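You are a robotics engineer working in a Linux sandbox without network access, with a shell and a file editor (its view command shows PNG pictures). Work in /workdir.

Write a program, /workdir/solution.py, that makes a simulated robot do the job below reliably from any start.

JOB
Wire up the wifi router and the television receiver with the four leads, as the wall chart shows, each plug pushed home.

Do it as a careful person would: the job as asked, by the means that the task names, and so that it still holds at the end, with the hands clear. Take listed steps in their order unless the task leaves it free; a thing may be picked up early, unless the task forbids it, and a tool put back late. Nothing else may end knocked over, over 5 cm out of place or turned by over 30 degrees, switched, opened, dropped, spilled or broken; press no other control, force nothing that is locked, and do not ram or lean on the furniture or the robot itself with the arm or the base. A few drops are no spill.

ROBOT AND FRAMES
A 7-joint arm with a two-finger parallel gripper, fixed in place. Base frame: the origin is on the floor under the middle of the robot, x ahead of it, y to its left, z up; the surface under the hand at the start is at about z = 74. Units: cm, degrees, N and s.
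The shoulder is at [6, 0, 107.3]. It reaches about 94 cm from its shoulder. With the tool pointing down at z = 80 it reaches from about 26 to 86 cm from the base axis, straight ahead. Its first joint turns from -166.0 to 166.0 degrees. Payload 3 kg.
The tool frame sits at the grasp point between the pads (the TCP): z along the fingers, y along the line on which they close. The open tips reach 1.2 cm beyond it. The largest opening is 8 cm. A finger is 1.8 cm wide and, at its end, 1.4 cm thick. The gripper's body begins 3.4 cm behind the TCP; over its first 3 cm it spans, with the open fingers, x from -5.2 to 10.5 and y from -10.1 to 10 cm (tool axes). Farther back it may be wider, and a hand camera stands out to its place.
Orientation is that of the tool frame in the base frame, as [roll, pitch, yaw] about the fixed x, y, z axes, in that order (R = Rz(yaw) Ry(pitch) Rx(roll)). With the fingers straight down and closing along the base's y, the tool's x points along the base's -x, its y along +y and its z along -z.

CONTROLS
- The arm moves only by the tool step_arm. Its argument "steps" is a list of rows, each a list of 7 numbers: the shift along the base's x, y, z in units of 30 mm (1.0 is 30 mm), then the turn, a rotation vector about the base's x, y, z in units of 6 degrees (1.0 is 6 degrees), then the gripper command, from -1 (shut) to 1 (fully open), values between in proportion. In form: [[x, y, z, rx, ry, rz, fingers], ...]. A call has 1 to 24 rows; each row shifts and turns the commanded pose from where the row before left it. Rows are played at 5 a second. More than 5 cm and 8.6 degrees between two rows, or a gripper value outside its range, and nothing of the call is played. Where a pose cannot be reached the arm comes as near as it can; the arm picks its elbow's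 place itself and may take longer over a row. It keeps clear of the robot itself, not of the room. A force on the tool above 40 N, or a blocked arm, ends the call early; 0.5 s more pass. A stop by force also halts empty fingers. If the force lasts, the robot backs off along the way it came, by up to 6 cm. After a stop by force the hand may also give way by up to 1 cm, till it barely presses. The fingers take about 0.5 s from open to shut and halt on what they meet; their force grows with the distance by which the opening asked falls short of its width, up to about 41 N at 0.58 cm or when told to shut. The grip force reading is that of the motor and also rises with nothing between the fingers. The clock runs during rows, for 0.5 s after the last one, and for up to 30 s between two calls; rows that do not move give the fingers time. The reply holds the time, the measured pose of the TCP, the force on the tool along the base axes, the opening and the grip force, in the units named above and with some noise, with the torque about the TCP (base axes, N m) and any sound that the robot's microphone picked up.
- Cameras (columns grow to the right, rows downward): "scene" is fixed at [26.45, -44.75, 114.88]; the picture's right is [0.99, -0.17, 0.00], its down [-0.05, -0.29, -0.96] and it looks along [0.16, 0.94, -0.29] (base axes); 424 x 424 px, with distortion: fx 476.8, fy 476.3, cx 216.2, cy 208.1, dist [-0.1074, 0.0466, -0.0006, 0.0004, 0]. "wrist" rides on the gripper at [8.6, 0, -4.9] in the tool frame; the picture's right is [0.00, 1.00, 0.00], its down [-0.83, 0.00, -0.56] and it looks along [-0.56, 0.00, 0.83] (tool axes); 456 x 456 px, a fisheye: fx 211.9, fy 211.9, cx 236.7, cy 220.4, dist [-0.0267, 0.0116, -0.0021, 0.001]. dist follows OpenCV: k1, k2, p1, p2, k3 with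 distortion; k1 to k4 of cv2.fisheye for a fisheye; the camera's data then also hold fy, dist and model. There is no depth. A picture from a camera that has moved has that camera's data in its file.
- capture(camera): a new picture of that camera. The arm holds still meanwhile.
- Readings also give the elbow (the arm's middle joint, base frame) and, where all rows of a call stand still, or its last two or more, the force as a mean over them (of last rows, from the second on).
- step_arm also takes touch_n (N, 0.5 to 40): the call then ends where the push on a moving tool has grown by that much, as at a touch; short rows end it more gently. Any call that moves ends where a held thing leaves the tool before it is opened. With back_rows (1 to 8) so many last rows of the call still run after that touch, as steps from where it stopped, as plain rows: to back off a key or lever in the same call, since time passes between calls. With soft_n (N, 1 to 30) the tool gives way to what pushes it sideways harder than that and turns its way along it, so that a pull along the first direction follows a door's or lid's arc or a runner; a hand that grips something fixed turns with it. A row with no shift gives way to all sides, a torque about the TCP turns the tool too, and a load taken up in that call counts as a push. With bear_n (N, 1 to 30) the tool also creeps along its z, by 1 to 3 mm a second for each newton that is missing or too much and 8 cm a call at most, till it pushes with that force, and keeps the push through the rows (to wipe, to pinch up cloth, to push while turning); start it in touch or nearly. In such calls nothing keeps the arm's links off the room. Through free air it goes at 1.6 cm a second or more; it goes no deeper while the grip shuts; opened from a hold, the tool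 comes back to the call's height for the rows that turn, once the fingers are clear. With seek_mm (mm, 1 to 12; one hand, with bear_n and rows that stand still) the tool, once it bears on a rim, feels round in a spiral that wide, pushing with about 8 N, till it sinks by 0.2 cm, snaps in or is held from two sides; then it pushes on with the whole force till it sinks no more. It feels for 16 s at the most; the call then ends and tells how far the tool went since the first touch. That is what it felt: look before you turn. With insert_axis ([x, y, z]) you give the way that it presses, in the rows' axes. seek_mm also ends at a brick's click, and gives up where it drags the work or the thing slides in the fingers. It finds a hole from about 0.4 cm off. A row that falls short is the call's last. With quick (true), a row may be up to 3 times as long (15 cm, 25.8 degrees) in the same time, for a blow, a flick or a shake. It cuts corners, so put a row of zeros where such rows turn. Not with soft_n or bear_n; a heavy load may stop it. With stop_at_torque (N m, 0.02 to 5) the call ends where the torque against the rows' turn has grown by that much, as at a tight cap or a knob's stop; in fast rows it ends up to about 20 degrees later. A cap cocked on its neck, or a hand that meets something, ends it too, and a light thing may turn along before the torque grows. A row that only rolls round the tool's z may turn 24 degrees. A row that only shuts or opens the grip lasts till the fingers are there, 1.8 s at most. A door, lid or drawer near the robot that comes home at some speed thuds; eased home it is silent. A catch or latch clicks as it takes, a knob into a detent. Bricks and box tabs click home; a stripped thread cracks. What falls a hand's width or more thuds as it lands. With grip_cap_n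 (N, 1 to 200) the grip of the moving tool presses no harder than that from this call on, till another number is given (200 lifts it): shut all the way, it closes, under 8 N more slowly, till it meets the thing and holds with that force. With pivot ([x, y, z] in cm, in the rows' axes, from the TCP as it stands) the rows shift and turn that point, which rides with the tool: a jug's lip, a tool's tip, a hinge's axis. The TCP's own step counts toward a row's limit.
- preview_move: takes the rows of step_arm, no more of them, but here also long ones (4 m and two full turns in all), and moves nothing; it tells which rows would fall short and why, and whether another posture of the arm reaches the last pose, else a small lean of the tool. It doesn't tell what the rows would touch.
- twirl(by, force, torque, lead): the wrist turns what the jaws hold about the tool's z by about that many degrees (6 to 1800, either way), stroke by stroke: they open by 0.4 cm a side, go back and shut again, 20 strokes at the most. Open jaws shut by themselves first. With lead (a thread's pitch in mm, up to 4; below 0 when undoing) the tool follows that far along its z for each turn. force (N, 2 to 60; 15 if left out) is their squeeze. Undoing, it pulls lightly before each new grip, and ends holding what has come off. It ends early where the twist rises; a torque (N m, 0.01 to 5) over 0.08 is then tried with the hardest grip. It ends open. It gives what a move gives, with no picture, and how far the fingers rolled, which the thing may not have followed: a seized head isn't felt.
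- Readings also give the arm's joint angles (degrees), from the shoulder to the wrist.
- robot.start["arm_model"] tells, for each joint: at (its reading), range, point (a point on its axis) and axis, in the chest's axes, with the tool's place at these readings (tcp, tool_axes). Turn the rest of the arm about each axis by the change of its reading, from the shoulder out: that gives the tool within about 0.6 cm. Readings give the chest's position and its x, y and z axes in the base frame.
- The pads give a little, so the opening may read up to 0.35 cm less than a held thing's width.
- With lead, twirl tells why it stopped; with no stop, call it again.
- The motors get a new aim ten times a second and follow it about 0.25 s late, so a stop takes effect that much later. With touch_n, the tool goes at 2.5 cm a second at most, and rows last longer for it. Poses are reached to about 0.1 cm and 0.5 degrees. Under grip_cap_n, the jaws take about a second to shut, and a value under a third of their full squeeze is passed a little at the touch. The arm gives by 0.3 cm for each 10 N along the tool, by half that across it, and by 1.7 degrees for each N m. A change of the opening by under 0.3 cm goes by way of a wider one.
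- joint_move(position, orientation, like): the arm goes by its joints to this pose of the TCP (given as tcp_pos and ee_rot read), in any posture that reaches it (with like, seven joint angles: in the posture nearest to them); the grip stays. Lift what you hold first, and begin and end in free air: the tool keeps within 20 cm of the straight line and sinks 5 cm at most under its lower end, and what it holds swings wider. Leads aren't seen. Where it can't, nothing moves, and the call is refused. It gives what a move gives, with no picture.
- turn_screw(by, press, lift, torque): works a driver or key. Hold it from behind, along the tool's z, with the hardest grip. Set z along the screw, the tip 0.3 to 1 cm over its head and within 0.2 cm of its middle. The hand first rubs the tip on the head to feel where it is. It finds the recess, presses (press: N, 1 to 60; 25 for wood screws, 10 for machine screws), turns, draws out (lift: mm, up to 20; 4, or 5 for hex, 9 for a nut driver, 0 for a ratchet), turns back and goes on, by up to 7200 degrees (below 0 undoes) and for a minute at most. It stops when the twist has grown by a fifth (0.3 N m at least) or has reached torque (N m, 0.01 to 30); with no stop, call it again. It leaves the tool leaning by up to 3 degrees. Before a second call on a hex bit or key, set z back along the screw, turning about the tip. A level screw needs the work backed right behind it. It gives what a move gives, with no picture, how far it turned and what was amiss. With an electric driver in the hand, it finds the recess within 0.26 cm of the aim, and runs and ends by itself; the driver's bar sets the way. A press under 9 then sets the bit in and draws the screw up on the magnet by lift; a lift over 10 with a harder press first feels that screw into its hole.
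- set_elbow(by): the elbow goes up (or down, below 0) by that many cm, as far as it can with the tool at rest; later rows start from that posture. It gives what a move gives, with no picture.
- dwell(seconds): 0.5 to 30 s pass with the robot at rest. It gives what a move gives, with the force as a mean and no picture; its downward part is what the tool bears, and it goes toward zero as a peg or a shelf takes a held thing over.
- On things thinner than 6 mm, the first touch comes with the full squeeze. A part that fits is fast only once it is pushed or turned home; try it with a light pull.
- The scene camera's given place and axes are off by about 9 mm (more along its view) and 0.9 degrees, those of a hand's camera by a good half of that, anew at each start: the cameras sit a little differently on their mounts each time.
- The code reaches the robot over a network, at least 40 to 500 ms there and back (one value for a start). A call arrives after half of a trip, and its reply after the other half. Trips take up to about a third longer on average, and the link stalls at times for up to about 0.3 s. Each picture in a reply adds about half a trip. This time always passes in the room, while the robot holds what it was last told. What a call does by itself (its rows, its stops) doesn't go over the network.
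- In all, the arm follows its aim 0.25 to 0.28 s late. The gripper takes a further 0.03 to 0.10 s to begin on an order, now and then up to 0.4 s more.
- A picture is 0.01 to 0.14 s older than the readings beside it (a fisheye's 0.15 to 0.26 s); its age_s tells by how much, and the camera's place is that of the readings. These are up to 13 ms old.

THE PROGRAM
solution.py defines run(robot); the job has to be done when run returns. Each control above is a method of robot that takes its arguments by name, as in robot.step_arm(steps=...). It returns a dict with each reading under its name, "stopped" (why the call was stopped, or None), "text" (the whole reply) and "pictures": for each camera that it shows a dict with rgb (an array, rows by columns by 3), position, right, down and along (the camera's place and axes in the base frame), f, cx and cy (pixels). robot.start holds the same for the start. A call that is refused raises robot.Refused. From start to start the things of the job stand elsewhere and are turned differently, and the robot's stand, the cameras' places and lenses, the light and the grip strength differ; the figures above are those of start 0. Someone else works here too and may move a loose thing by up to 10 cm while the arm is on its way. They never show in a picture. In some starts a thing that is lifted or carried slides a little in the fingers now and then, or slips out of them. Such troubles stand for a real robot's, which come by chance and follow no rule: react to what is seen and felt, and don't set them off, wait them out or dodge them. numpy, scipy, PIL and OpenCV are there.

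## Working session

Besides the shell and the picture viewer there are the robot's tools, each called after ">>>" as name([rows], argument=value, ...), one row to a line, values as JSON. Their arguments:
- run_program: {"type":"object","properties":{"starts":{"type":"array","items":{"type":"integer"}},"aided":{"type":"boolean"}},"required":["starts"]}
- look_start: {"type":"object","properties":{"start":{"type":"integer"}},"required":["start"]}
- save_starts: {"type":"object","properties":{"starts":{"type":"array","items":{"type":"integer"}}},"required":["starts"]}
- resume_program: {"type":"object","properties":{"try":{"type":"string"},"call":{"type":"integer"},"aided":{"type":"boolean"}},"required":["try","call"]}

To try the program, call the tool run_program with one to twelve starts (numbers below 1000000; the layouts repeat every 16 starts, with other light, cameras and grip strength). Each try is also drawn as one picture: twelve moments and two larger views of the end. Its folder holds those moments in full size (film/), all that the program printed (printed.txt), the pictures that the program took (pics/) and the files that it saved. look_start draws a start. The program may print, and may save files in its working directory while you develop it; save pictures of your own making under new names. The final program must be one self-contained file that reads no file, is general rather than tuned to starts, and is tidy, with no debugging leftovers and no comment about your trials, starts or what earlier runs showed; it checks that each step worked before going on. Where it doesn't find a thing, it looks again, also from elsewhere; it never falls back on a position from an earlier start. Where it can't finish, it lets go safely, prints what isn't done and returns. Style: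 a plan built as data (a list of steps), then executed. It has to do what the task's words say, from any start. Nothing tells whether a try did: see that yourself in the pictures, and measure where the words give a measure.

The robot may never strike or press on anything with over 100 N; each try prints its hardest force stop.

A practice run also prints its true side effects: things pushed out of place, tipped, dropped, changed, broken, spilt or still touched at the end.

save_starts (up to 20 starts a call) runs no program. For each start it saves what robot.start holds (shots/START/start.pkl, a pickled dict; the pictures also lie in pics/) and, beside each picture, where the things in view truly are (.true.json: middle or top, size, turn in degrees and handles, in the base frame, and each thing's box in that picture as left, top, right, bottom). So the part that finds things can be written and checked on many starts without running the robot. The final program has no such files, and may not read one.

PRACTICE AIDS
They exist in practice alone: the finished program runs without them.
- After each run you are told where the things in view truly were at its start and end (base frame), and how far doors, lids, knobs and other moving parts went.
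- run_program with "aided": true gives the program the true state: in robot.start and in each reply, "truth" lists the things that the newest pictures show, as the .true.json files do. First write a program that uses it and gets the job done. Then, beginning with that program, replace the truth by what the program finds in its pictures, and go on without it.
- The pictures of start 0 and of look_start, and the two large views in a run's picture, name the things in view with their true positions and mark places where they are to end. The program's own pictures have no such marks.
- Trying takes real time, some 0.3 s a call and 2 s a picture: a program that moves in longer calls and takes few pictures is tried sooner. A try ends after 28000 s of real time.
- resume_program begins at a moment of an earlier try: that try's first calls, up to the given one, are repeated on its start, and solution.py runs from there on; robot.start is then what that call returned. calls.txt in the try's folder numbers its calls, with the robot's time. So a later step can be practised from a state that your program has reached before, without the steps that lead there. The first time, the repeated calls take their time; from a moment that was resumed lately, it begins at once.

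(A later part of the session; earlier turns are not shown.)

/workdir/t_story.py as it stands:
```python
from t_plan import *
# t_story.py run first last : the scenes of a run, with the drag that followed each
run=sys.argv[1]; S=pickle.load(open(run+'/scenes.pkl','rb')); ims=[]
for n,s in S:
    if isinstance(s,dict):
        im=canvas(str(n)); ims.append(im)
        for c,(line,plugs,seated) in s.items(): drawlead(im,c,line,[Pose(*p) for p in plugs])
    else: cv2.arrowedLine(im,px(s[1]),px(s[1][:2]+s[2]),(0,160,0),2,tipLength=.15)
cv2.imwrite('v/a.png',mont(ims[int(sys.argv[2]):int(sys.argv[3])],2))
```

>>> run_program(starts=[107,123,102,104,110,114,100,101,103,105,106,111])

```text
start 107: the program ran to its end; ended at 1213 s after 587 calls; force stops 0; side effects: none; picture: runs/020_start107/film.png
truly, at the start (base frame, cm): yellow lead middle [46.6, 20.7, 74.3]; yellow plug middle [46.3, 35.1, 74.7], turned -50.0 degrees; yellow plug middle [63.0, 15.1, 74.7], turned -50.0 degrees; blue lead middle [21.5, 39.8, 74.3]; blue plug middle [16.0, 56.7, 74.7], turned -29.0 degrees; blue plug middle [38.8, 44.1, 74.7], turned -29.0 degrees; red lead middle [19.2, 43.4, 74.3]; red plug middle [23.4, 52.6, 74.6], turned -57.0 degrees; red plug middle [29.4, 43.4, 74.6], turned -57.0 degrees; black lead middle [36.2, 20.9, 74.3]; black plug middle [41.2, 29.9, 74.6], turned -62.0 degrees; black plug middle [46.4, 20.2, 74.7], turned -62.0 degrees
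truly, at the end (base frame, cm): yellow lead middle [24.3, 51.2, 75.3]; yellow plug middle [22.9, 65.7, 77.6], turned -45.0 degrees; yellow plug middle [41.3, 47.3, 77.5], turned -45.0 degrees; blue lead middle [48.5, 22.9, 75.4]; blue plug middle [48.3, 40.2, 77.6], turned -45.0 degrees; blue plug middle [66.7, 21.8, 77.6], turned -45.0 degrees; red lead middle [27.6, 48.5, 76.7]; red plug middle [29.8, 58.4, 77.6], turned -45.0 degrees; red plug middle [37.6, 50.7, 77.6], turned -45.0 degrees; black lead middle [49.6, 26.6, 76.7]; black plug middle [51.7, 36.5, 77.6], turned -45.0 degrees; black plug middle [59.5, 28.7, 77.6], turned -45.0 degrees
Done: all eight plugs are home.

start 123: the program ran to its end; ended at 658 s after 410 calls; force stops 0; side effects: none; picture: runs/020_start123/film.png
truly, at the start (base frame, cm): yellow lead middle [46.6, 20.7, 74.3]; yellow plug middle [46.3, 35.1, 74.7], turned -50.0 degrees; yellow plug middle [63.0, 15.1, 74.7], turned -50.0 degrees; blue lead middle [21.5, 39.8, 74.3]; blue plug middle [16.0, 56.7, 74.7], turned -29.0 degrees; blue plug middle [38.8, 44.1, 74.7], turned -29.0 degrees; red lead middle [19.2, 43.4, 74.3]; red plug middle [23.4, 52.6, 74.6], turned -57.0 degrees; red plug middle [29.4, 43.4, 74.6], turned -57.0 degrees; black lead middle [36.2, 20.9, 74.3]; black plug middle [41.2, 29.9, 74.6], turned -62.0 degrees; black plug middle [46.4, 20.2, 74.7], turned -62.0 degrees
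truly, at the end (base frame, cm): yellow lead middle [52.6, 6.2, 74.4]; yellow plug middle [41.6, 18.6, 74.9], turned 2.0 degrees; yellow plug middle [63.8, 13.1, 74.7], turned 27.0 degrees; blue lead middle [21.5, 39.8, 74.3]; blue plug middle [16.0, 56.7, 74.7], turned -29.0 degrees; blue plug middle [38.8, 44.1, 74.7], turned -29.0 degrees; red lead middle [27.6, 48.5, 76.7]; red plug middle [29.8, 58.5, 77.6], turned -45.0 degrees; red plug middle [37.6, 50.7, 77.6], turned -45.0 degrees; black lead middle [41.4, 10.5, 74.3]; black plug middle [44.2, 17.6, 74.6], turned -56.0 degrees; black plug middle [47.5, 17.4, 74.6], turned -13.0 degrees
Could not connect the black lead (panel SCREEN to receiver VIDEO): cannot make out the black lead
Could not connect the yellow lead (router WAN to panel WIFI): cannot make out the black lead
Could not connect the blue lead (panel FILMS to receiver LAN): cannot make out the black lead
Could not check the red lead (router POWER to panel POWER): cannot make out the black lead
Could not check the black lead (panel SCREEN to receiver VIDEO): cannot make out the black lead
Could not check the yellow lead (router WAN to panel WIFI): cannot make out the black lead
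Could not check the blue lead (panel FILMS to receiver LAN): cannot make out the black lead
Not done: the red plug is not seen home in router POWER; the red plug is not seen home in panel POWER; the black plug is not seen home in panel SCREEN; the black plug is not seen home in receiver VIDEO; the yellow plug is not seen home in router WAN; the yellow plug is not seen home in panel WIFI; the blue plug is not seen home in panel FILMS; the blue plug is not seen home in receiver LAN

start 102: the program ran to its end; ended at 1789 s after 1040 calls; force stops 0; side effects: none; picture: runs/020_start102/film.png
truly, at the start (base frame, cm): yellow lead middle [27.6, 25.0, 74.1]; yellow plug middle [27.5, 42.7, 74.7], turned -47.0 degrees; yellow plug middle [45.4, 23.8, 74.7], turned -46.0 degrees; blue lead middle [13.9, 42.3, 74.3]; blue plug middle [14.2, 60.1, 74.7], turned -48.0 degrees; blue plug middle [31.6, 40.8, 74.7], turned -48.0 degrees; red lead middle [16.5, 54.1, 74.3]; red plug middle [20.1, 64.2, 74.6], turned -54.0 degrees; red plug middle [26.5, 55.2, 74.6], turned -54.0 degrees; black lead middle [34.1, 35.1, 74.3]; black plug middle [37.6, 45.3, 74.6], turned -56.0 degrees; black plug middle [43.7, 36.2, 74.6], turned -56.0 degrees
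truly, at the end (base frame, cm): yellow lead middle [13.3, 58.2, 75.8]; yellow plug middle [12.3, 76.2, 77.7], turned -45.0 degrees; yellow plug middle [30.6, 57.9, 77.6], turned -45.0 degrees; blue lead middle [38.5, 33.1, 75.4]; blue plug middle [37.7, 50.8, 77.6], turned -45.0 degrees; blue plug middle [56.1, 32.4, 77.6], turned -45.0 degrees; red lead middle [20.9, 52.9, 76.0]; red plug middle [18.0, 60.1, 74.9], turned -10.0 degrees; red plug middle [27.0, 61.2, 77.6], turned -44.0 degrees; black lead middle [39.7, 36.5, 76.7]; black plug middle [41.1, 47.1, 77.7], turned -45.0 degrees; black plug middle [48.9, 39.4, 77.6], turned -45.0 degrees
red lead: the red plug is not squarely in the fingers; looking again
red lead: the red plug is not squarely in the fingers; looking again
red lead: the red plug is not squarely in the fingers; looking again
red lead: the red plug is not squarely in the fingers; looking again
red lead: the red plug is not squarely in the fingers; looking again
red lead: the red plug is not squarely in the fingers; looking again
Could not connect the red lead (router POWER to panel POWER): its plugs are not both home
Could not connect the blue lead (panel FILMS to receiver LAN): cannot make out the red lead
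Could not check the red lead (router POWER to panel POWER): cannot make out the red lead
Could not check the black lead (panel SCREEN to receiver VIDEO): cannot make out the red lead
Could not check the yellow lead (router WAN to panel WIFI): cannot make out the red lead
Could not check the blue lead (panel FILMS to receiver LAN): cannot make out the red lead
Not done: the red plug is not seen home in router POWER; the red plug is not seen home in panel POWER; the black plug is not seen home in panel SCREEN; the black plug is not seen home in receiver VIDEO; the yellow plug is not seen home in router WAN; the yellow plug is not seen home in panel WIFI; the blue plug is not seen home in panel FILMS; the blue plug is not seen home in receiver LAN

start 104: the program ran to its end; ended at 800 s after 454 calls; force stops 0; side effects: none; picture: runs/020_start104/film.png
truly, at the start (base frame, cm): yellow lead middle [45.5, 17.6, 74.4]; yellow plug middle [44.6, 35.4, 74.8], turned -44.0 degrees; yellow plug middle [63.3, 17.3, 74.7], turned -44.0 degrees; blue lead middle [13.7, 39.1, 74.1]; blue plug middle [17.9, 56.4, 74.7], turned -61.0 degrees; blue plug middle [30.7, 33.7, 74.7], turned -61.0 degrees; red lead middle [27.0, 38.8, 74.3]; red plug middle [24.8, 48.8, 74.6], turned -20.0 degrees; red plug middle [35.2, 45.0, 74.6], turned -20.0 degrees; black lead middle [40.4, 29.4, 74.3]; black plug middle [41.8, 39.5, 74.6], turned -41.0 degrees; black plug middle [50.1, 32.3, 74.6], turned -41.0 degrees
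truly, at the end (base frame, cm): yellow lead middle [23.7, 47.9, 75.4]; yellow plug middle [22.9, 65.7, 77.6], turned -45.0 degrees; yellow plug middle [41.3, 47.3, 77.6], turned -44.0 degrees; blue lead middle [49.0, 22.5, 75.5]; blue plug middle [48.3, 40.2, 77.6], turned -45.0 degrees; blue plug middle [66.7, 21.8, 77.7], turned -45.0 degrees; red lead middle [27.6, 48.5, 76.5]; red plug middle [29.8, 58.5, 77.6], turned -45.0 degrees; red plug middle [37.6, 50.7, 77.5], turned -45.0 degrees; black lead middle [49.5, 26.6, 76.8]; black plug middle [51.7, 36.5, 77.6], turned -45.0 degrees; black plug middle [59.5, 28.8, 77.6], turned -45.0 degrees
Done: all eight plugs are home.

start 110: the program ran to its end; ended at 803 s after 455 calls; force stops 0; side effects: none; picture: runs/020_start110/film.png
truly, at the start (base frame, cm): yellow lead middle [32.4, 26.3, 74.3]; yellow plug middle [31.7, 44.1, 74.7], turned -45.0 degrees; yellow plug middle [50.2, 25.8, 74.7], turned -45.0 degrees; blue lead middle [14.2, 54.8, 74.3]; blue plug middle [13.0, 70.7, 74.7], turned -48.0 degrees; blue plug middle [30.5, 51.6, 74.7], turned -48.0 degrees; red lead middle [8.5, 43.9, 74.3]; red plug middle [14.4, 52.3, 74.7], turned -68.0 degrees; red plug middle [18.6, 42.1, 74.6], turned -68.0 degrees; black lead middle [31.6, 29.2, 74.3]; black plug middle [32.7, 39.4, 74.6], turned -39.0 degrees; black plug middle [41.3, 32.5, 74.6], turned -39.0 degrees
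truly, at the end (base frame, cm): yellow lead middle [13.2, 58.2, 75.3]; yellow plug middle [12.3, 76.2, 77.6], turned -45.0 degrees; yellow plug middle [30.6, 57.9, 77.6], turned -45.0 degrees; blue lead middle [39.5, 35.0, 75.4]; blue plug middle [37.7, 50.8, 77.6], turned -45.0 degrees; blue plug middle [56.1, 32.4, 77.6], turned -45.0 degrees; red lead middle [17.0, 59.1, 77.0]; red plug middle [19.2, 69.0, 77.7], turned -45.0 degrees; red plug middle [27.0, 61.3, 77.6], turned -45.0 degrees; black lead middle [38.9, 37.2, 76.8]; black plug middle [41.1, 47.1, 77.6], turned -45.0 degrees; black plug middle [48.9, 39.4, 77.6], turned -45.0 degrees
Done: all eight plugs are home.

start 114: the program ran to its end; ended at 843 s after 429 calls; force stops 0; side effects: none; picture: runs/020_start114/film.png
truly, at the start (base frame, cm): yellow lead middle [41.7, 28.1, 74.3]; yellow plug middle [45.1, 45.6, 74.7], turned -58.0 degrees; yellow plug middle [58.9, 23.6, 74.7], turned -58.0 degrees; blue lead middle [21.8, 46.9, 74.3]; blue plug middle [20.6, 64.9, 74.7], turned -43.0 degrees; blue plug middle [39.4, 47.0, 74.7], turned -44.0 degrees; red lead middle [20.6, 45.4, 74.6]; red plug middle [19.1, 55.6, 74.6], turned -24.0 degrees; red plug middle [29.5, 50.7, 74.6], turned -26.0 degrees; black lead middle [48.2, 28.5, 74.3]; black plug middle [50.8, 38.4, 74.6], turned -47.0 degrees; black plug middle [58.3, 30.3, 74.6], turned -47.0 degrees
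truly, at the end (base frame, cm): yellow lead middle [23.5, 55.2, 75.4]; yellow plug middle [22.9, 72.7, 77.6], turned -45.0 degrees; yellow plug middle [41.3, 54.3, 77.6], turned -45.0 degrees; blue lead middle [49.2, 29.5, 75.4]; blue plug middle [48.3, 47.3, 77.6], turned -45.0 degrees; blue plug middle [66.7, 28.9, 77.6], turned -45.0 degrees; red lead middle [27.6, 55.6, 76.5]; red plug middle [29.8, 65.5, 77.6], turned -45.0 degrees; red plug middle [37.6, 57.8, 77.6], turned -45.0 degrees; black lead middle [49.6, 33.6, 76.6]; black plug middle [51.7, 43.6, 77.6], turned -45.0 degrees; black plug middle [59.5, 35.8, 77.6], turned -45.0 degrees
Done: all eight plugs are home.

start 100: the program ran to its end; ended at 848 s after 429 calls; force stops 0; side effects: none; picture: runs/020_start100/film.png
truly, at the start (base frame, cm): yellow lead middle [34.2, 28.5, 74.3]; yellow plug middle [35.1, 46.2, 74.7], turned -49.0 degrees; yellow plug middle [52.0, 26.5, 74.7], turned -49.0 degrees; blue lead middle [12.9, 54.6, 74.3]; blue plug middle [13.2, 72.5, 74.7], turned -48.0 degrees; blue plug middle [30.7, 53.2, 74.7], turned -48.0 degrees; red lead middle [13.0, 62.1, 74.3]; red plug middle [18.9, 70.5, 74.6], turned -68.0 degrees; red plug middle [23.0, 60.3, 74.6], turned -68.0 degrees; black lead middle [37.1, 32.1, 74.3]; black plug middle [42.6, 40.7, 74.6], turned -65.0 degrees; black plug middle [47.3, 30.8, 74.6], turned -65.0 degrees
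truly, at the end (base frame, cm): yellow lead middle [20.0, 58.6, 75.5]; yellow plug middle [19.3, 76.2, 77.7], turned -45.0 degrees; yellow plug middle [37.7, 57.9, 77.6], turned -45.0 degrees; blue lead middle [45.6, 33.1, 75.4]; blue plug middle [44.8, 50.8, 77.6], turned -45.0 degrees; blue plug middle [63.2, 32.4, 77.6], turned -45.0 degrees; red lead middle [24.1, 59.1, 76.8]; red plug middle [26.3, 69.1, 77.6], turned -45.0 degrees; red plug middle [34.0, 61.3, 77.7], turned -45.0 degrees; black lead middle [46.0, 37.2, 76.7]; black plug middle [48.2, 47.1, 77.6], turned -45.0 degrees; black plug middle [55.9, 39.3, 77.7], turned -45.0 degrees
Done: all eight plugs are home.

start 101: the program ran to its end; ended at 678 s after 380 calls; force stops 0; side effects: none; picture: runs/020_start101/film.png
truly, at the start (base frame, cm): yellow lead middle [46.3, 26.0, 74.3]; yellow plug middle [47.6, 43.7, 74.7], turned -51.0 degrees; yellow plug middle [64.0, 23.5, 74.7], turned -51.0 degrees; blue lead middle [20.1, 42.8, 74.3]; blue plug middle [23.0, 60.4, 74.7], turned -56.0 degrees; blue plug middle [37.4, 38.7, 74.7], turned -56.0 degrees; red lead middle [22.6, 43.7, 74.3]; red plug middle [23.5, 53.9, 74.6], turned -38.0 degrees; red plug middle [32.2, 47.2, 74.6], turned -38.0 degrees; black lead middle [41.4, 24.7, 74.7]; black plug middle [46.2, 33.7, 74.7], turned -61.0 degrees; black plug middle [51.5, 24.1, 74.7], turned -60.0 degrees
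truly, at the end (base frame, cm): yellow lead middle [27.1, 51.6, 75.4]; yellow plug middle [26.4, 69.2, 77.6], turned -45.0 degrees; yellow plug middle [44.8, 50.8, 77.6], turned -45.0 degrees; blue lead middle [52.6, 26.0, 75.5]; blue plug middle [51.9, 43.7, 77.6], turned -45.0 degrees; blue plug middle [70.2, 25.4, 77.7], turned -45.0 degrees; red lead middle [31.2, 52.0, 76.8]; red plug middle [33.3, 62.0, 77.7], turned -45.0 degrees; red plug middle [41.1, 54.2, 77.6], turned -45.0 degrees; black lead middle [53.1, 30.1, 76.8]; black plug middle [55.3, 40.0, 77.6], turned -45.0 degrees; black plug middle [63.0, 32.2, 77.7], turned -45.0 degrees
Done: all eight plugs are home.

start 103: the program ran to its end; ended at 733 s after 408 calls; force stops 0; side effects: none; picture: runs/020_start103/film.png
truly, at the start (base frame, cm): yellow lead middle [41.7, 11.1, 74.3]; yellow plug middle [41.0, 28.4, 74.7], turned -47.0 degrees; yellow plug middle [60.1, 10.8, 74.7], turned -49.0 degrees; blue lead middle [16.2, 37.6, 74.3]; blue plug middle [14.3, 55.3, 74.7], turned -41.0 degrees; blue plug middle [34.0, 38.4, 74.7], turned -41.0 degrees; red lead middle [22.3, 34.1, 74.3]; red plug middle [18.9, 43.7, 74.6], turned -13.0 degrees; red plug middle [29.6, 41.2, 74.6], turned -13.0 degrees; black lead middle [39.8, 12.5, 74.4]; black plug middle [40.8, 22.5, 74.6], turned -39.0 degrees; black plug middle [49.1, 16.3, 74.6], turned -35.0 degrees; blue face cloth middle [70.1, -25.6, 75.5], its own corners [[64.1, -18.0, 74.3], [71.9, -20.0, 74.1], [79.4, -30.2, 74.3], [60.9, -30.7, 74.1]], 31% lying open; folded yellow t-shirt middle [54.8, -38.0, 77.0], turned -44.0 degrees; folded yellow t-shirt middle [54.8, -37.4, 75.0], turned -46.0 degrees
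truly, at the end (base frame, cm): yellow lead middle [23.6, 40.9, 75.5]; yellow plug middle [22.8, 58.6, 77.7], turned -45.0 degrees; yellow plug middle [41.3, 40.2, 77.6], turned -45.0 degrees; blue lead middle [49.2, 15.4, 75.4]; blue plug middle [48.3, 33.1, 77.6], turned -45.0 degrees; blue plug middle [66.7, 14.7, 77.6], turned -45.0 degrees; red lead middle [27.6, 41.4, 76.8]; red plug middle [29.8, 51.4, 77.6], turned -45.0 degrees; red plug middle [37.6, 43.6, 77.6], turned -45.0 degrees; black lead middle [49.6, 19.5, 76.7]; black plug middle [51.7, 29.5, 77.6], turned -45.0 degrees; black plug middle [59.5, 21.7, 77.6], turned -45.0 degrees
Done: all eight plugs are home.

start 105: the program ran to its end; ended at 745 s after 379 calls; force stops 0; side effects: none; picture: runs/020_start105/film.png
truly, at the start (base frame, cm): yellow lead middle [48.2, 21.8, 74.3]; yellow plug middle [47.8, 39.6, 74.7], turned -46.0 degrees; yellow plug middle [66.0, 21.0, 74.7], turned -46.0 degrees; blue lead middle [25.2, 44.5, 74.3]; blue plug middle [21.3, 61.9, 74.7], turned -34.0 degrees; blue plug middle [42.7, 47.2, 74.7], turned -34.0 degrees; red lead middle [26.6, 49.3, 74.3]; red plug middle [27.9, 59.5, 74.6], turned -40.0 degrees; red plug middle [36.4, 52.4, 74.6], turned -40.0 degrees; black lead middle [50.7, 23.9, 74.3]; black plug middle [54.4, 33.4, 74.6], turned -54.0 degrees; black plug middle [60.9, 24.5, 74.6], turned -54.0 degrees
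truly, at the end (base frame, cm): yellow lead middle [30.5, 55.2, 75.4]; yellow plug middle [29.9, 72.7, 77.6], turned -45.0 degrees; yellow plug middle [48.3, 54.3, 77.6], turned -45.0 degrees; blue lead middle [56.3, 29.5, 75.5]; blue plug middle [55.4, 47.3, 77.6], turned -45.0 degrees; blue plug middle [73.8, 28.9, 77.6], turned -45.0 degrees; red lead middle [34.7, 55.6, 76.8]; red plug middle [36.9, 65.5, 77.7], turned -45.0 degrees; red plug middle [44.7, 57.7, 77.6], turned -45.0 degrees; black lead middle [56.7, 33.6, 76.8]; black plug middle [58.8, 43.6, 77.6], turned -45.0 degrees; black plug middle [66.6, 35.8, 77.6], turned -45.0 degrees
Done: all eight plugs are home.

start 106: the program ran to its end; ended at 832 s after 429 calls; force stops 0; side effects: none; picture: runs/020_start106/film.png
truly, at the start (base frame, cm): yellow lead middle [46.3, 14.7, 74.2]; yellow plug middle [38.8, 30.8, 74.7], turned -22.0 degrees; yellow plug middle [62.9, 21.1, 74.7], turned -22.0 degrees; blue lead middle [22.4, 50.9, 74.3]; blue plug middle [22.1, 68.7, 74.7], turned -46.0 degrees; blue plug middle [40.2, 50.0, 74.7], turned -46.0 degrees; red lead middle [24.7, 51.7, 74.3]; red plug middle [28.1, 61.3, 74.6], turned -52.0 degrees; red plug middle [34.8, 52.6, 74.6], turned -52.0 degrees; black lead middle [47.1, 25.9, 74.3]; black plug middle [52.7, 34.4, 74.6], turned -66.0 degrees; black plug middle [57.2, 24.3, 74.6], turned -66.0 degrees
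truly, at the end (base frame, cm): yellow lead middle [27.0, 51.6, 75.5]; yellow plug middle [26.4, 69.2, 77.7], turned -45.0 degrees; yellow plug middle [44.8, 50.8, 77.6], turned -45.0 degrees; blue lead middle [52.7, 26.0, 75.4]; blue plug middle [51.8, 43.7, 77.6], turned -45.0 degrees; blue plug middle [70.2, 25.4, 77.6], turned -45.0 degrees; red lead middle [31.1, 52.0, 76.9]; red plug middle [33.3, 62.0, 77.6], turned -45.0 degrees; red plug middle [41.1, 54.2, 77.7], turned -45.0 degrees; black lead middle [53.1, 30.1, 76.6]; black plug middle [55.3, 40.0, 77.6], turned -45.0 degrees; black plug middle [63.0, 32.3, 77.6], turned -45.0 degrees
Done: all eight plugs are home.

start 111: the program ran to its end; ended at 785 s after 355 calls; force stops 0; side effects: none; picture: runs/020_start111/film.png
truly, at the start (base frame, cm): yellow lead middle [39.9, 24.6, 74.3]; yellow plug middle [40.8, 41.9, 74.7], turned -50.0 degrees; yellow plug middle [58.7, 22.1, 74.7], turned -58.0 degrees; blue lead middle [12.9, 41.2, 74.2]; blue plug middle [14.3, 58.9, 74.7], turned -52.0 degrees; blue plug middle [30.5, 38.6, 74.7], turned -52.0 degrees; red lead middle [23.2, 44.8, 74.3]; red plug middle [24.0, 55.0, 74.6], turned -37.0 degrees; red plug middle [32.8, 48.4, 74.6], turned -37.0 degrees; black lead middle [36.0, 23.8, 74.6]; black plug middle [43.6, 31.5, 74.6], turned -74.0 degrees; black plug middle [45.3, 19.5, 74.7], turned -82.0 degrees
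truly, at the end (base frame, cm): yellow lead middle [19.9, 51.6, 75.5]; yellow plug middle [19.3, 69.2, 77.6], turned -45.0 degrees; yellow plug middle [37.7, 50.8, 77.6], turned -45.0 degrees; blue lead middle [45.4, 26.1, 75.4]; blue plug middle [44.8, 43.7, 77.6], turned -45.0 degrees; blue plug middle [63.1, 25.4, 77.6], turned -46.0 degrees; red lead middle [24.1, 52.1, 76.8]; red plug middle [26.3, 62.0, 77.6], turned -45.0 degrees; red plug middle [34.1, 54.2, 77.6], turned -45.0 degrees; black lead middle [46.0, 30.1, 75.8]; black plug middle [48.1, 40.0, 77.4], turned -46.0 degrees; black plug middle [55.9, 32.2, 77.4], turned -44.0 degrees
Done: all eight plugs are home.
```

```bash
cd /workdir; cut -c1-230 runs/020_start123/dbg.txt | head -40; echo; cut -c1-230 runs/020_start102/dbg.txt | head -150; python t_story.py runs/020_start123 0 8
```

```text
bench [45.82, 44.72, 74.01] shoulder [3.5, -59.8]
[37 55s] scene red -21,-10,0.7/-12,-0,-1 -11,-12,0.6/-12,0,5 | bla 7,-13,0.5/-16,-1,-23 18,-17,0.5/-16,1,16 | yel 7,-7,0.8/-5,1,0 33,-9,0.7/-7,-1,-4 | blu -30,-13,0.8/17,0,10 -5,-5,0.8/16,1,3 ['yel>bla']
[43 66s] plug red 1 [-10.6, -12.4] -12.0 err None
[52 89s] push panel POWER True True 1.24 [-0.03, 0.04, 0.0]
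[70 113s] scene red -22,-9,0.7/25,0,-5 IN | bla 7,-14,0.5/-15,-2,-25 18,-17,0.5/-16,0,16 | yel 7,-7,0.8/-5,1,-0 33,-9,0.7/-6,0,-3 | blu -30,-13,0.8/17,1,9 -5,-5,0.8/16,1,4 ['yel>bla']
[76 125s] plug red 0 [-22.1, -9.1] 25.0 err None
[85 146s] push router POWER True True 1.21 [-0.02, -0.01, 0.02]
[103 169s] scene red IN IN | bla 7,-14,0.5/-16,-2,-24 18,-17,0.5/-16,1,17 | yel 7,-7,0.8/-5,1,0 33,-9,0.7/-6,-0,-3 | blu -30,-13,0.8/17,1,10 -5,-5,0.8/15,0,4 ['yel>bla']
   hindered black 1 False move yellow still_on_top [-0.5, 11.1, 4.1, 10.6, 6.4, 3.0]
[103 169s] drag ('yellow', [13.4, -16.9, 0.3], -49, 4.0, 0.0, [19.1, -11.0])
PRINT Could not connect the black lead (panel SCREEN to receiver VIDEO): cannot make out the black lead
PRINT Could not connect the yellow lead (router WAN to panel WIFI): cannot make out the black lead
PRINT Could not connect the blue lead (panel FILMS to receiver LAN): cannot make out the black lead
PRINT Could not check the red lead (router POWER to panel POWER): cannot make out the black lead
PRINT Could not check the black lead (panel SCREEN to receiver VIDEO): cannot make out the black lead
PRINT Could not check the yellow lead (router WAN to panel WIFI): cannot make out the black lead
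PRINT Could not check the blue lead (panel FILMS to receiver LAN): cannot make out the black lead
PRINT Not done: the red plug is not seen home in router POWER; the red plug is not seen home in panel POWER; the black plug is not seen home in panel SCREEN; the black plug is not seen home in receiver VIDEO; the yellow plug is no

bench [35.16, 55.37, 74.02] shoulder [18.5, -59.8]
[37 57s] scene red -17,-4,0.7/-9,0,-7 -6,-6,0.6/-10,-0,4 | bla 9,-5,0.6/-12,-0,-19 20,-7,0.6/-11,0,17 | yel 3,-14,0.8/-2,2,-2 29,-15,0.7/-1,2,-3 | blu -18,-11,0.7/-4,-0,-4 8,-13,0.8/-4,-1,-7 ['yel>blu']
[43 68s] plug red 1 [-6.1, -6.2] -9.0 err None
[52 90s] push panel POWER True True 1.2 [0.04, 0.01, -0.02]
[70 116s] scene red -17,-4,0.7/-9,-0,-4 IN | bla 9,-5,0.6/-12,0,-21 20,-7,0.6/-11,-0,16 | yel 3,-15,0.8/-2,3,-3 29,-15,0.8/-2,2,-5 | blu -18,-11,0.8/-5,-0,-3 8,-13,0.8/-4,-0,-7 ['yel>blu']
   hindered red 0 False move red still_awkward [3.1, -1.0, 14.3, 22.8, 7.0, 3.0]
[70 116s] drag ('red', [-15.3, -15.6, 0.4], 50, 4.0, 0.0, [7.7, -2.1])
[95 162s] scene red -18,-5,0.7/5,-0,-5 IN | bla 9,-5,0.6/-12,0,-19 20,-7,0.5/-11,-1,14 | yel 3,-14,0.8/-2,1,-1 29,-15,0.8/-2,-0,-4 | blu -18,-11,0.8/-4,0,-7 8,-13,0.7/-3,-1,-7 ['yel>blu']
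   hindered red 0 False move red still_awkward [2.1, -0.0, 14.2, 22.1, 7.5, 3.0]
[95 162s] drag ('red', [-14.8, -16.4, 0.3], 41, 4.0, 0.0, [5.8, -1.6])
[120 208s] scene red -17,-4,0.7/-4,-0,-4 IN | bla 9,-5,0.6/-11,0,-19 20,-7,0.6/-11,0,17 | yel 3,-15,0.8/-2,2,-2 29,-15,0.8/-1,3,-5 | blu -18,-12,0.8/-3,1,-8 8,-13,0.8/-4,0,-8 ['yel>blu']
   hindered red 0 False move red still_awkward [3.0, -0.6, 14.1, 22.7, 7.6, 3.0]
[120 208s] drag ('red', [-10.8, -15.8, 1.0], -54, 4.0, 45.0, [1.0, 3.9])
[145 254s] scene red -17,-4,0.8/4,-0,-11 IN | bla 9,-5,0.6/-11,-1,-18 20,-7,0.5/-12,-1,12 | yel 3,-15,0.8/-2,0,-2 30,-15,0.8/-2,2,-5 | blu -18,-12,0.8/-3,1,-10 8,-13,0.7/-3,-1,-7 ['yel>blu']
   hindered red 0 False move red still_awkward [3.5, -1.4, 14.6, 23.5, 7.6, 3.0]
[145 254s] drag ('red', [-10.7, -14.1, 2.2], -43, 4.0, 45.0, [-0.5, 1.9])
[170 301s] scene red -16,-6,0.9/14,-2,23 IN | bla 9,-5,0.6/-11,-0,-17 20,-7,0.5/-11,-1,12 | yel 3,-14,0.8/-2,2,-2 29,-15,0.8/-1,3,-5 | blu -18,-12,0.8/-3,1,-11 8,-13,0.8/-4,-0,-6 ['yel>blu']
[176 313s] plug red 0 [-15.6, -6.1] 14.0 err None
PRINT red lead: the red plug is not squarely in the fingers; looking again
[198 346s] scene red -15,-6,0.9/15,-1,10 IN | bla 9,-5,0.6/-11,-0,-20 20,-7,0.5/-12,-1,12 | yel 3,-15,0.8/-2,2,-1 29,-15,0.8/-2,2,-4 | blu -18,-12,0.8/-3,1,-10 8,-13,0.8/-4,-0,-8 ['yel>blu']
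[204 358s] plug red 0 [-15.4, -6.0] 15.0 err None
PRINT red lead: the red plug is not squarely in the fingers; looking again
[226 391s] scene red -15,-6,0.9/15,-1,18 IN | bla 9,-5,0.6/-11,-0,-19 20,-7,0.6/-11,-0,12 | yel 3,-15,0.8/-2,1,-2 29,-15,0.8/-1,3,-5 | blu -18,-12,0.8/-3,1,-8 8,-13,0.8/-4,-0,-8 ['yel>blu']
   hindered red 0 True move red still_awkward [0.7, 0.6, 13.1, 21.1, 6.5, 3.0]
[226 391s] drag ('red', [-14.0, -10.2, 0.9], 28, 4.0, 0.0, [2.8, -2.8])
[251 436s] scene red -15,-6,0.8/14,-2,2 IN | bla 9,-5,0.6/-12,0,-19 20,-7,0.5/-12,-1,12 | yel 3,-15,0.8/-3,1,-2 30,-15,0.8/-2,1,-6 | blu -18,-12,0.8/-3,1,-9 8,-13,0.8/-3,-1,-7 ['yel>blu']
[257 448s] plug red 0 [-14.9, -6.4] 14.0 err None
PRINT red lead: the red plug is not squarely in the fingers; looking again
[279 480s] scene red -15,-6,0.8/14,-3,1 IN | bla 9,-5,0.6/-12,0,-21 20,-7,0.6/-11,-1,12 | yel 3,-15,0.8/-3,0,-2 29,-15,0.8/-2,1,-4 | blu -18,-12,0.8/-3,1,-9 8,-13,0.8/-3,-1,-6 ['yel>blu']
[285 492s] plug red 0 [-15.0, -6.4] 14.0 err None
PRINT red lead: the red plug is not squarely in the fingers; looking again
[307 524s] scene red -15,-6,0.8/15,-3,-1 IN | bla 9,-5,0.6/-11,-0,-20 20,-7,0.6/-11,0,16 | yel 3,-14,0.8/-2,1,-2 30,-15,0.8/-2,1,-4 | blu -18,-12,0.8/-3,1,-10 8,-13,0.8/-4,-0,-8 ['yel>blu']
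   hindered red 0 True move red still_awkward [0.4, 1.0, 12.9, 20.7, 6.5, 3.0]
[307 524s] drag ('red', [-13.8, -10.6, 0.9], 28, 4.0, 0.0, [2.8, -2.8])
[332 569s] scene red -16,-7,0.8/22,-3,-7 IN | bla 9,-5,0.6/-11,-0,-17 20,-7,0.6/-12,-1,13 | yel 3,-14,0.8/-2,3,-2 29,-15,0.8/-2,1,-5 | blu -18,-12,0.8/-3,1,-8 8,-13,0.8/-4,-0,-8 ['yel>blu']
   hindered red 0 False move red still_awkward [-0.3, 1.4, 12.6, 19.9, 5.8, 3.0]
[332 569s] drag ('red', [-8.4, -14.4, 3.3], -1, 4.0, 0.0, [-1.7, 1.0])
[357 614s] scene red -15,-6,0.8/12,-2,-21 IN | bla 9,-5,0.6/-12,0,-19 20,-7,0.6/-11,-0,16 | yel 3,-15,0.8/-2,1,-2 29,-15,0.8/-2,0,-3 | blu -18,-12,0.8/-3,1,-8 8,-13,0.8/-4,-0,-7 ['yel>blu']
[363 626s] plug red 0 [-14.7, -6.4] 11.0 err None
PRINT red lead: the red plug is not squarely in the fingers; looking again
[385 659s] scene red -15,-6,0.9/12,-2,-22 IN | bla 9,-5,0.6/-11,-0,-18 20,-7,0.6/-11,-1,13 | yel 3,-15,0.8/-2,2,-2 29,-15,0.8/-2,-0,-5 | blu -18,-12,0.8/-3,1,-10 8,-13,0.8/-4,-0,-7 ['yel>blu']
[391 671s] plug red 0 [-14.7, -6.4] 12.0 err None
PRINT red lead: the red plug is not squarely in the fingers; looking again
[413 704s] scene red -15,-6,0.8/12,-2,-22 IN | bla 9,-5,0.6/-11,-1,-19 20,-7,0.5/-11,-0,14 | yel 3,-15,0.8/-2,3,-2 30,-15,0.8/-2,-0,-5 | blu -18,-12,0.8/-3,1,-10 8,-13,0.8/-4,-1,-7 ['yel>blu']
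   hindered red 0 True move red still_awkward [0.9, 1.0, 12.8, 20.8, 6.8, 3.0]
[413 704s] drag ('red', [-13.4, -10.6, 0.9], 25, 4.0, 0.0, [2.0, -3.5])
[438 750s] scene red -16,-9,0.9/33,-2,-15 IN | bla 9,-5,0.6/-12,0,-20 20,-7,0.5/-11,-1,12 | yel 3,-15,0.8/-2,1,-2 29,-15,0.8/-2,1,-5 | blu -18,-12,0.8/-3,1,-9 8,-13,0.7/-3,-0,-6 ['yel>blu']
   hindered red 0 False move red still_awkward [-0.8, 1.6, 12.0, 18.2, 4.7, 3.0]
[438 750s] drag ('red', [-7.3, -14.6, 3.1], 8, 4.0, 45.0, [0.5, 1.9])
[463 796s] scene red -15,-9,0.9/36,2,1 IN | bla 9,-5,0.6/-12,0,-20 20,-7,0.5/-11,-1,12 | yel 3,-14,0.8/-2,3,-2 29,-15,0.8/-2,1,-4 | blu -19,-11,0.8/2,1,-9 8,-13,0.8/-3,-1,-7 ['yel>blu']
PRINT Could not connect the red lead (router POWER to panel POWER): its plugs are not both home
[469 806s] plug black 1 [19.6, -7.3] -11.0 err None
[478 828s] push receiver VIDEO True True 2.01 [0.01, 0.12, -0.06]
[496 852s] scene red -15,-9,0.9/36,2,2 IN | bla 9,-5,0.6/7,0,-24 IN | yel 3,-14,0.8/-2,2,-2 30,-15,0.8/-2,2,-5 | blu -19,-11,0.8/2,1,-8 8,-13,0.8/-3,1,-11 ['yel>blu']
   hindered black 0 False move black still_awkward [3.5, -0.3, 9.2, 22.3, 7.3, 3.0]
[496 852s] drag ('black', [12.0, -12.5, 0.3], 24, 4.0, 0.0, [-0.5, -1.9])
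[521 896s] scene red -15,-9,0.9/36,1,2 IN | bla 8,-7,0.6/22,0,-23 IN | yel 3,-15,0.8/-2,1,-3 30,-15,0.8/-1,2,-5 | blu -19,-11,0.8/2,1,-7 8,-13,0.8/-3,1,-14 ['yel>blu']
[527 907s] plug black 0 [7.8, -7.1] 22.0 err None
[536 929s] push panel SCREEN True True 2.0 [0.03, 0.13, 0.06]
[554 954s] scene red -15,-9,0.9/36,2,2 IN | bla IN IN | yel 3,-15,0.8/-2,1,-2 30,-15,0.8/-2,2,-4 | blu -19,-11,0.8/2,1,-9 8,-13,0.8/-3,0,-14 ['yel>blu']
PRESS receiver VIDEO -0.09999999999999964 -0.0499999999999996
[560 982s] push receiver VIDEO True False 1.99 [0.02, -0.01, 0.1]
[578 1006s] scene red -15,-9,0.9/36,2,3 IN | bla IN IN | yel 3,-15,0.8/-2,2,-2 29,-15,0.8/-2,1,-5 | blu -19,-11,0.8/2,1,-9 8,-13,0.8/-3,0,-13 ['yel>blu']
[584 1016s] plug yellow 0 [3.4, -14.5] -2.0 err None
[595 1057s] push router WAN True True 1.52 [0.01, 0.01, -0.05]
[613 1081s] scene red -15,-9,0.9/36,1,1 IN | bla IN IN | yel IN 9,-18,0.8/-74,1,-15 | blu -19,-11,0.8/2,1,-9 8,-13,0.8/-11,1,-14 ['yel>blu', 'yel>blu']
   hindered yellow 1 False move yellow still_awkward [-0.7, 7.8, 2.8, 9.1, 0.6, 3.0]
[613 1081s] drag ('yellow', [0.8, -20.9, 0.4], -68, 4.0, 0.0, [-6.9, -4.0])
[638 1128s] scene red -15,-9,0.9/36,1,4 IN | bla IN IN | yel IN 1,-21,0.8/-66,1,4 | blu -19,-11,0.8/2,1,-9 8,-13,0.8/-8,0,-13 ['yel>blu']
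[644 1138s] plug yellow 1 [1.5, -21.4] -66.0 err None
[654 1166s] push panel WIFI True True 1.49 [0.02, -0.04, 0.02]
[672 1192s] scene red -15,-8,0.8/35,-2,-7 IN | bla IN IN | yel IN IN | blu -19,-11,0.8/2,1,-8 8,-13,0.8/-8,1,-12 ['yel>red', 'yel>red', 'yel>blu']
PRESS router WAN 0.10000000000000053 0.12500000000000056
[678 1215s] push router WAN True False 1.5 [0.03, -0.02, 0.1]
[696 1239s] scene red -15,-8,0.8/35,-3,-6 IN | bla IN IN | yel IN IN | blu -19,-11,0.8/2,0,-8 8,-13,0.8/-8,1,-13 ['yel>red', 'yel>red', 'yel>blu']
[702 1248s] plug blue 1 [7.6, -12.7] -8.0 err None
[712 1280s] push receiver LAN True True 1.5 [0.02, 0.06, -0.09]
[730 1305s] scene red -15,-8,0.8/36,-1,-3 IN | bla IN IN | yel IN IN | blu -10,-16,1.0/67,-2,8 IN ['yel>red', 'yel>red', 'yel>blu']
   hindered blue 0 False move blue still_awkward [-1.3, 5.2, 7.8, 11.8, 1.3, -3.0]
[730 1305s] drag ('blue', [-4.8, -18.1, 0.4], 66, 0.3, 0.0, [6.9, -4.0])
PRINT Could not connect the blue lead (panel FILMS to receiver LAN): cannot make out the red lead
PRINT Could not check the red lead (router POWER to panel POWER): cannot make out the red lead
PRINT Could not check the black lead (panel SCREEN to receiver VIDEO): cannot make out the red lead
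     posture 876 [18.0, 6.0, 47.0, 144.0, -19.0, 24.0, 37.0] [66.0, 4.0, 2.0, 144.0, -10.0, 23.0, 31.0] None
PRINT Could not check the yellow lead (router WAN to panel WIFI): cannot make out the red lead
[940 1616s] scene red -16,-9,0.8/40,1,9 IN | bla IN IN | yel IN IN | blu -4,-20,0.9/69,3,15 IN ['yel>red', 'yel>red']
[946 1628s] plug blue 0 [-3.8, -19.7] 68.0 err None
[955 1655s] push panel FILMS True True 1.5 [0.03, 0.05, 0.07]
[987 1700s] scene red -16,-9,0.8/39,0,9 IN | bla IN IN | yel IN IN | blu IN IN []
PRESS receiver LAN -0.24999999999999978 -0.19999999999999973
[993 1719s] push receiver LAN True False 1.48 [-0.01, -0.02, 0.06]
PRINT Could not check the blue lead (panel FILMS to receiver LAN): cannot make out the red lead
PRINT Not done: the red plug is not seen home in router POWER; the red plug is not seen home in panel POWER; the black plug is not seen home in panel SCREEN; the black plug is not seen home in receiver VIDEO; the yellow plug is no
```

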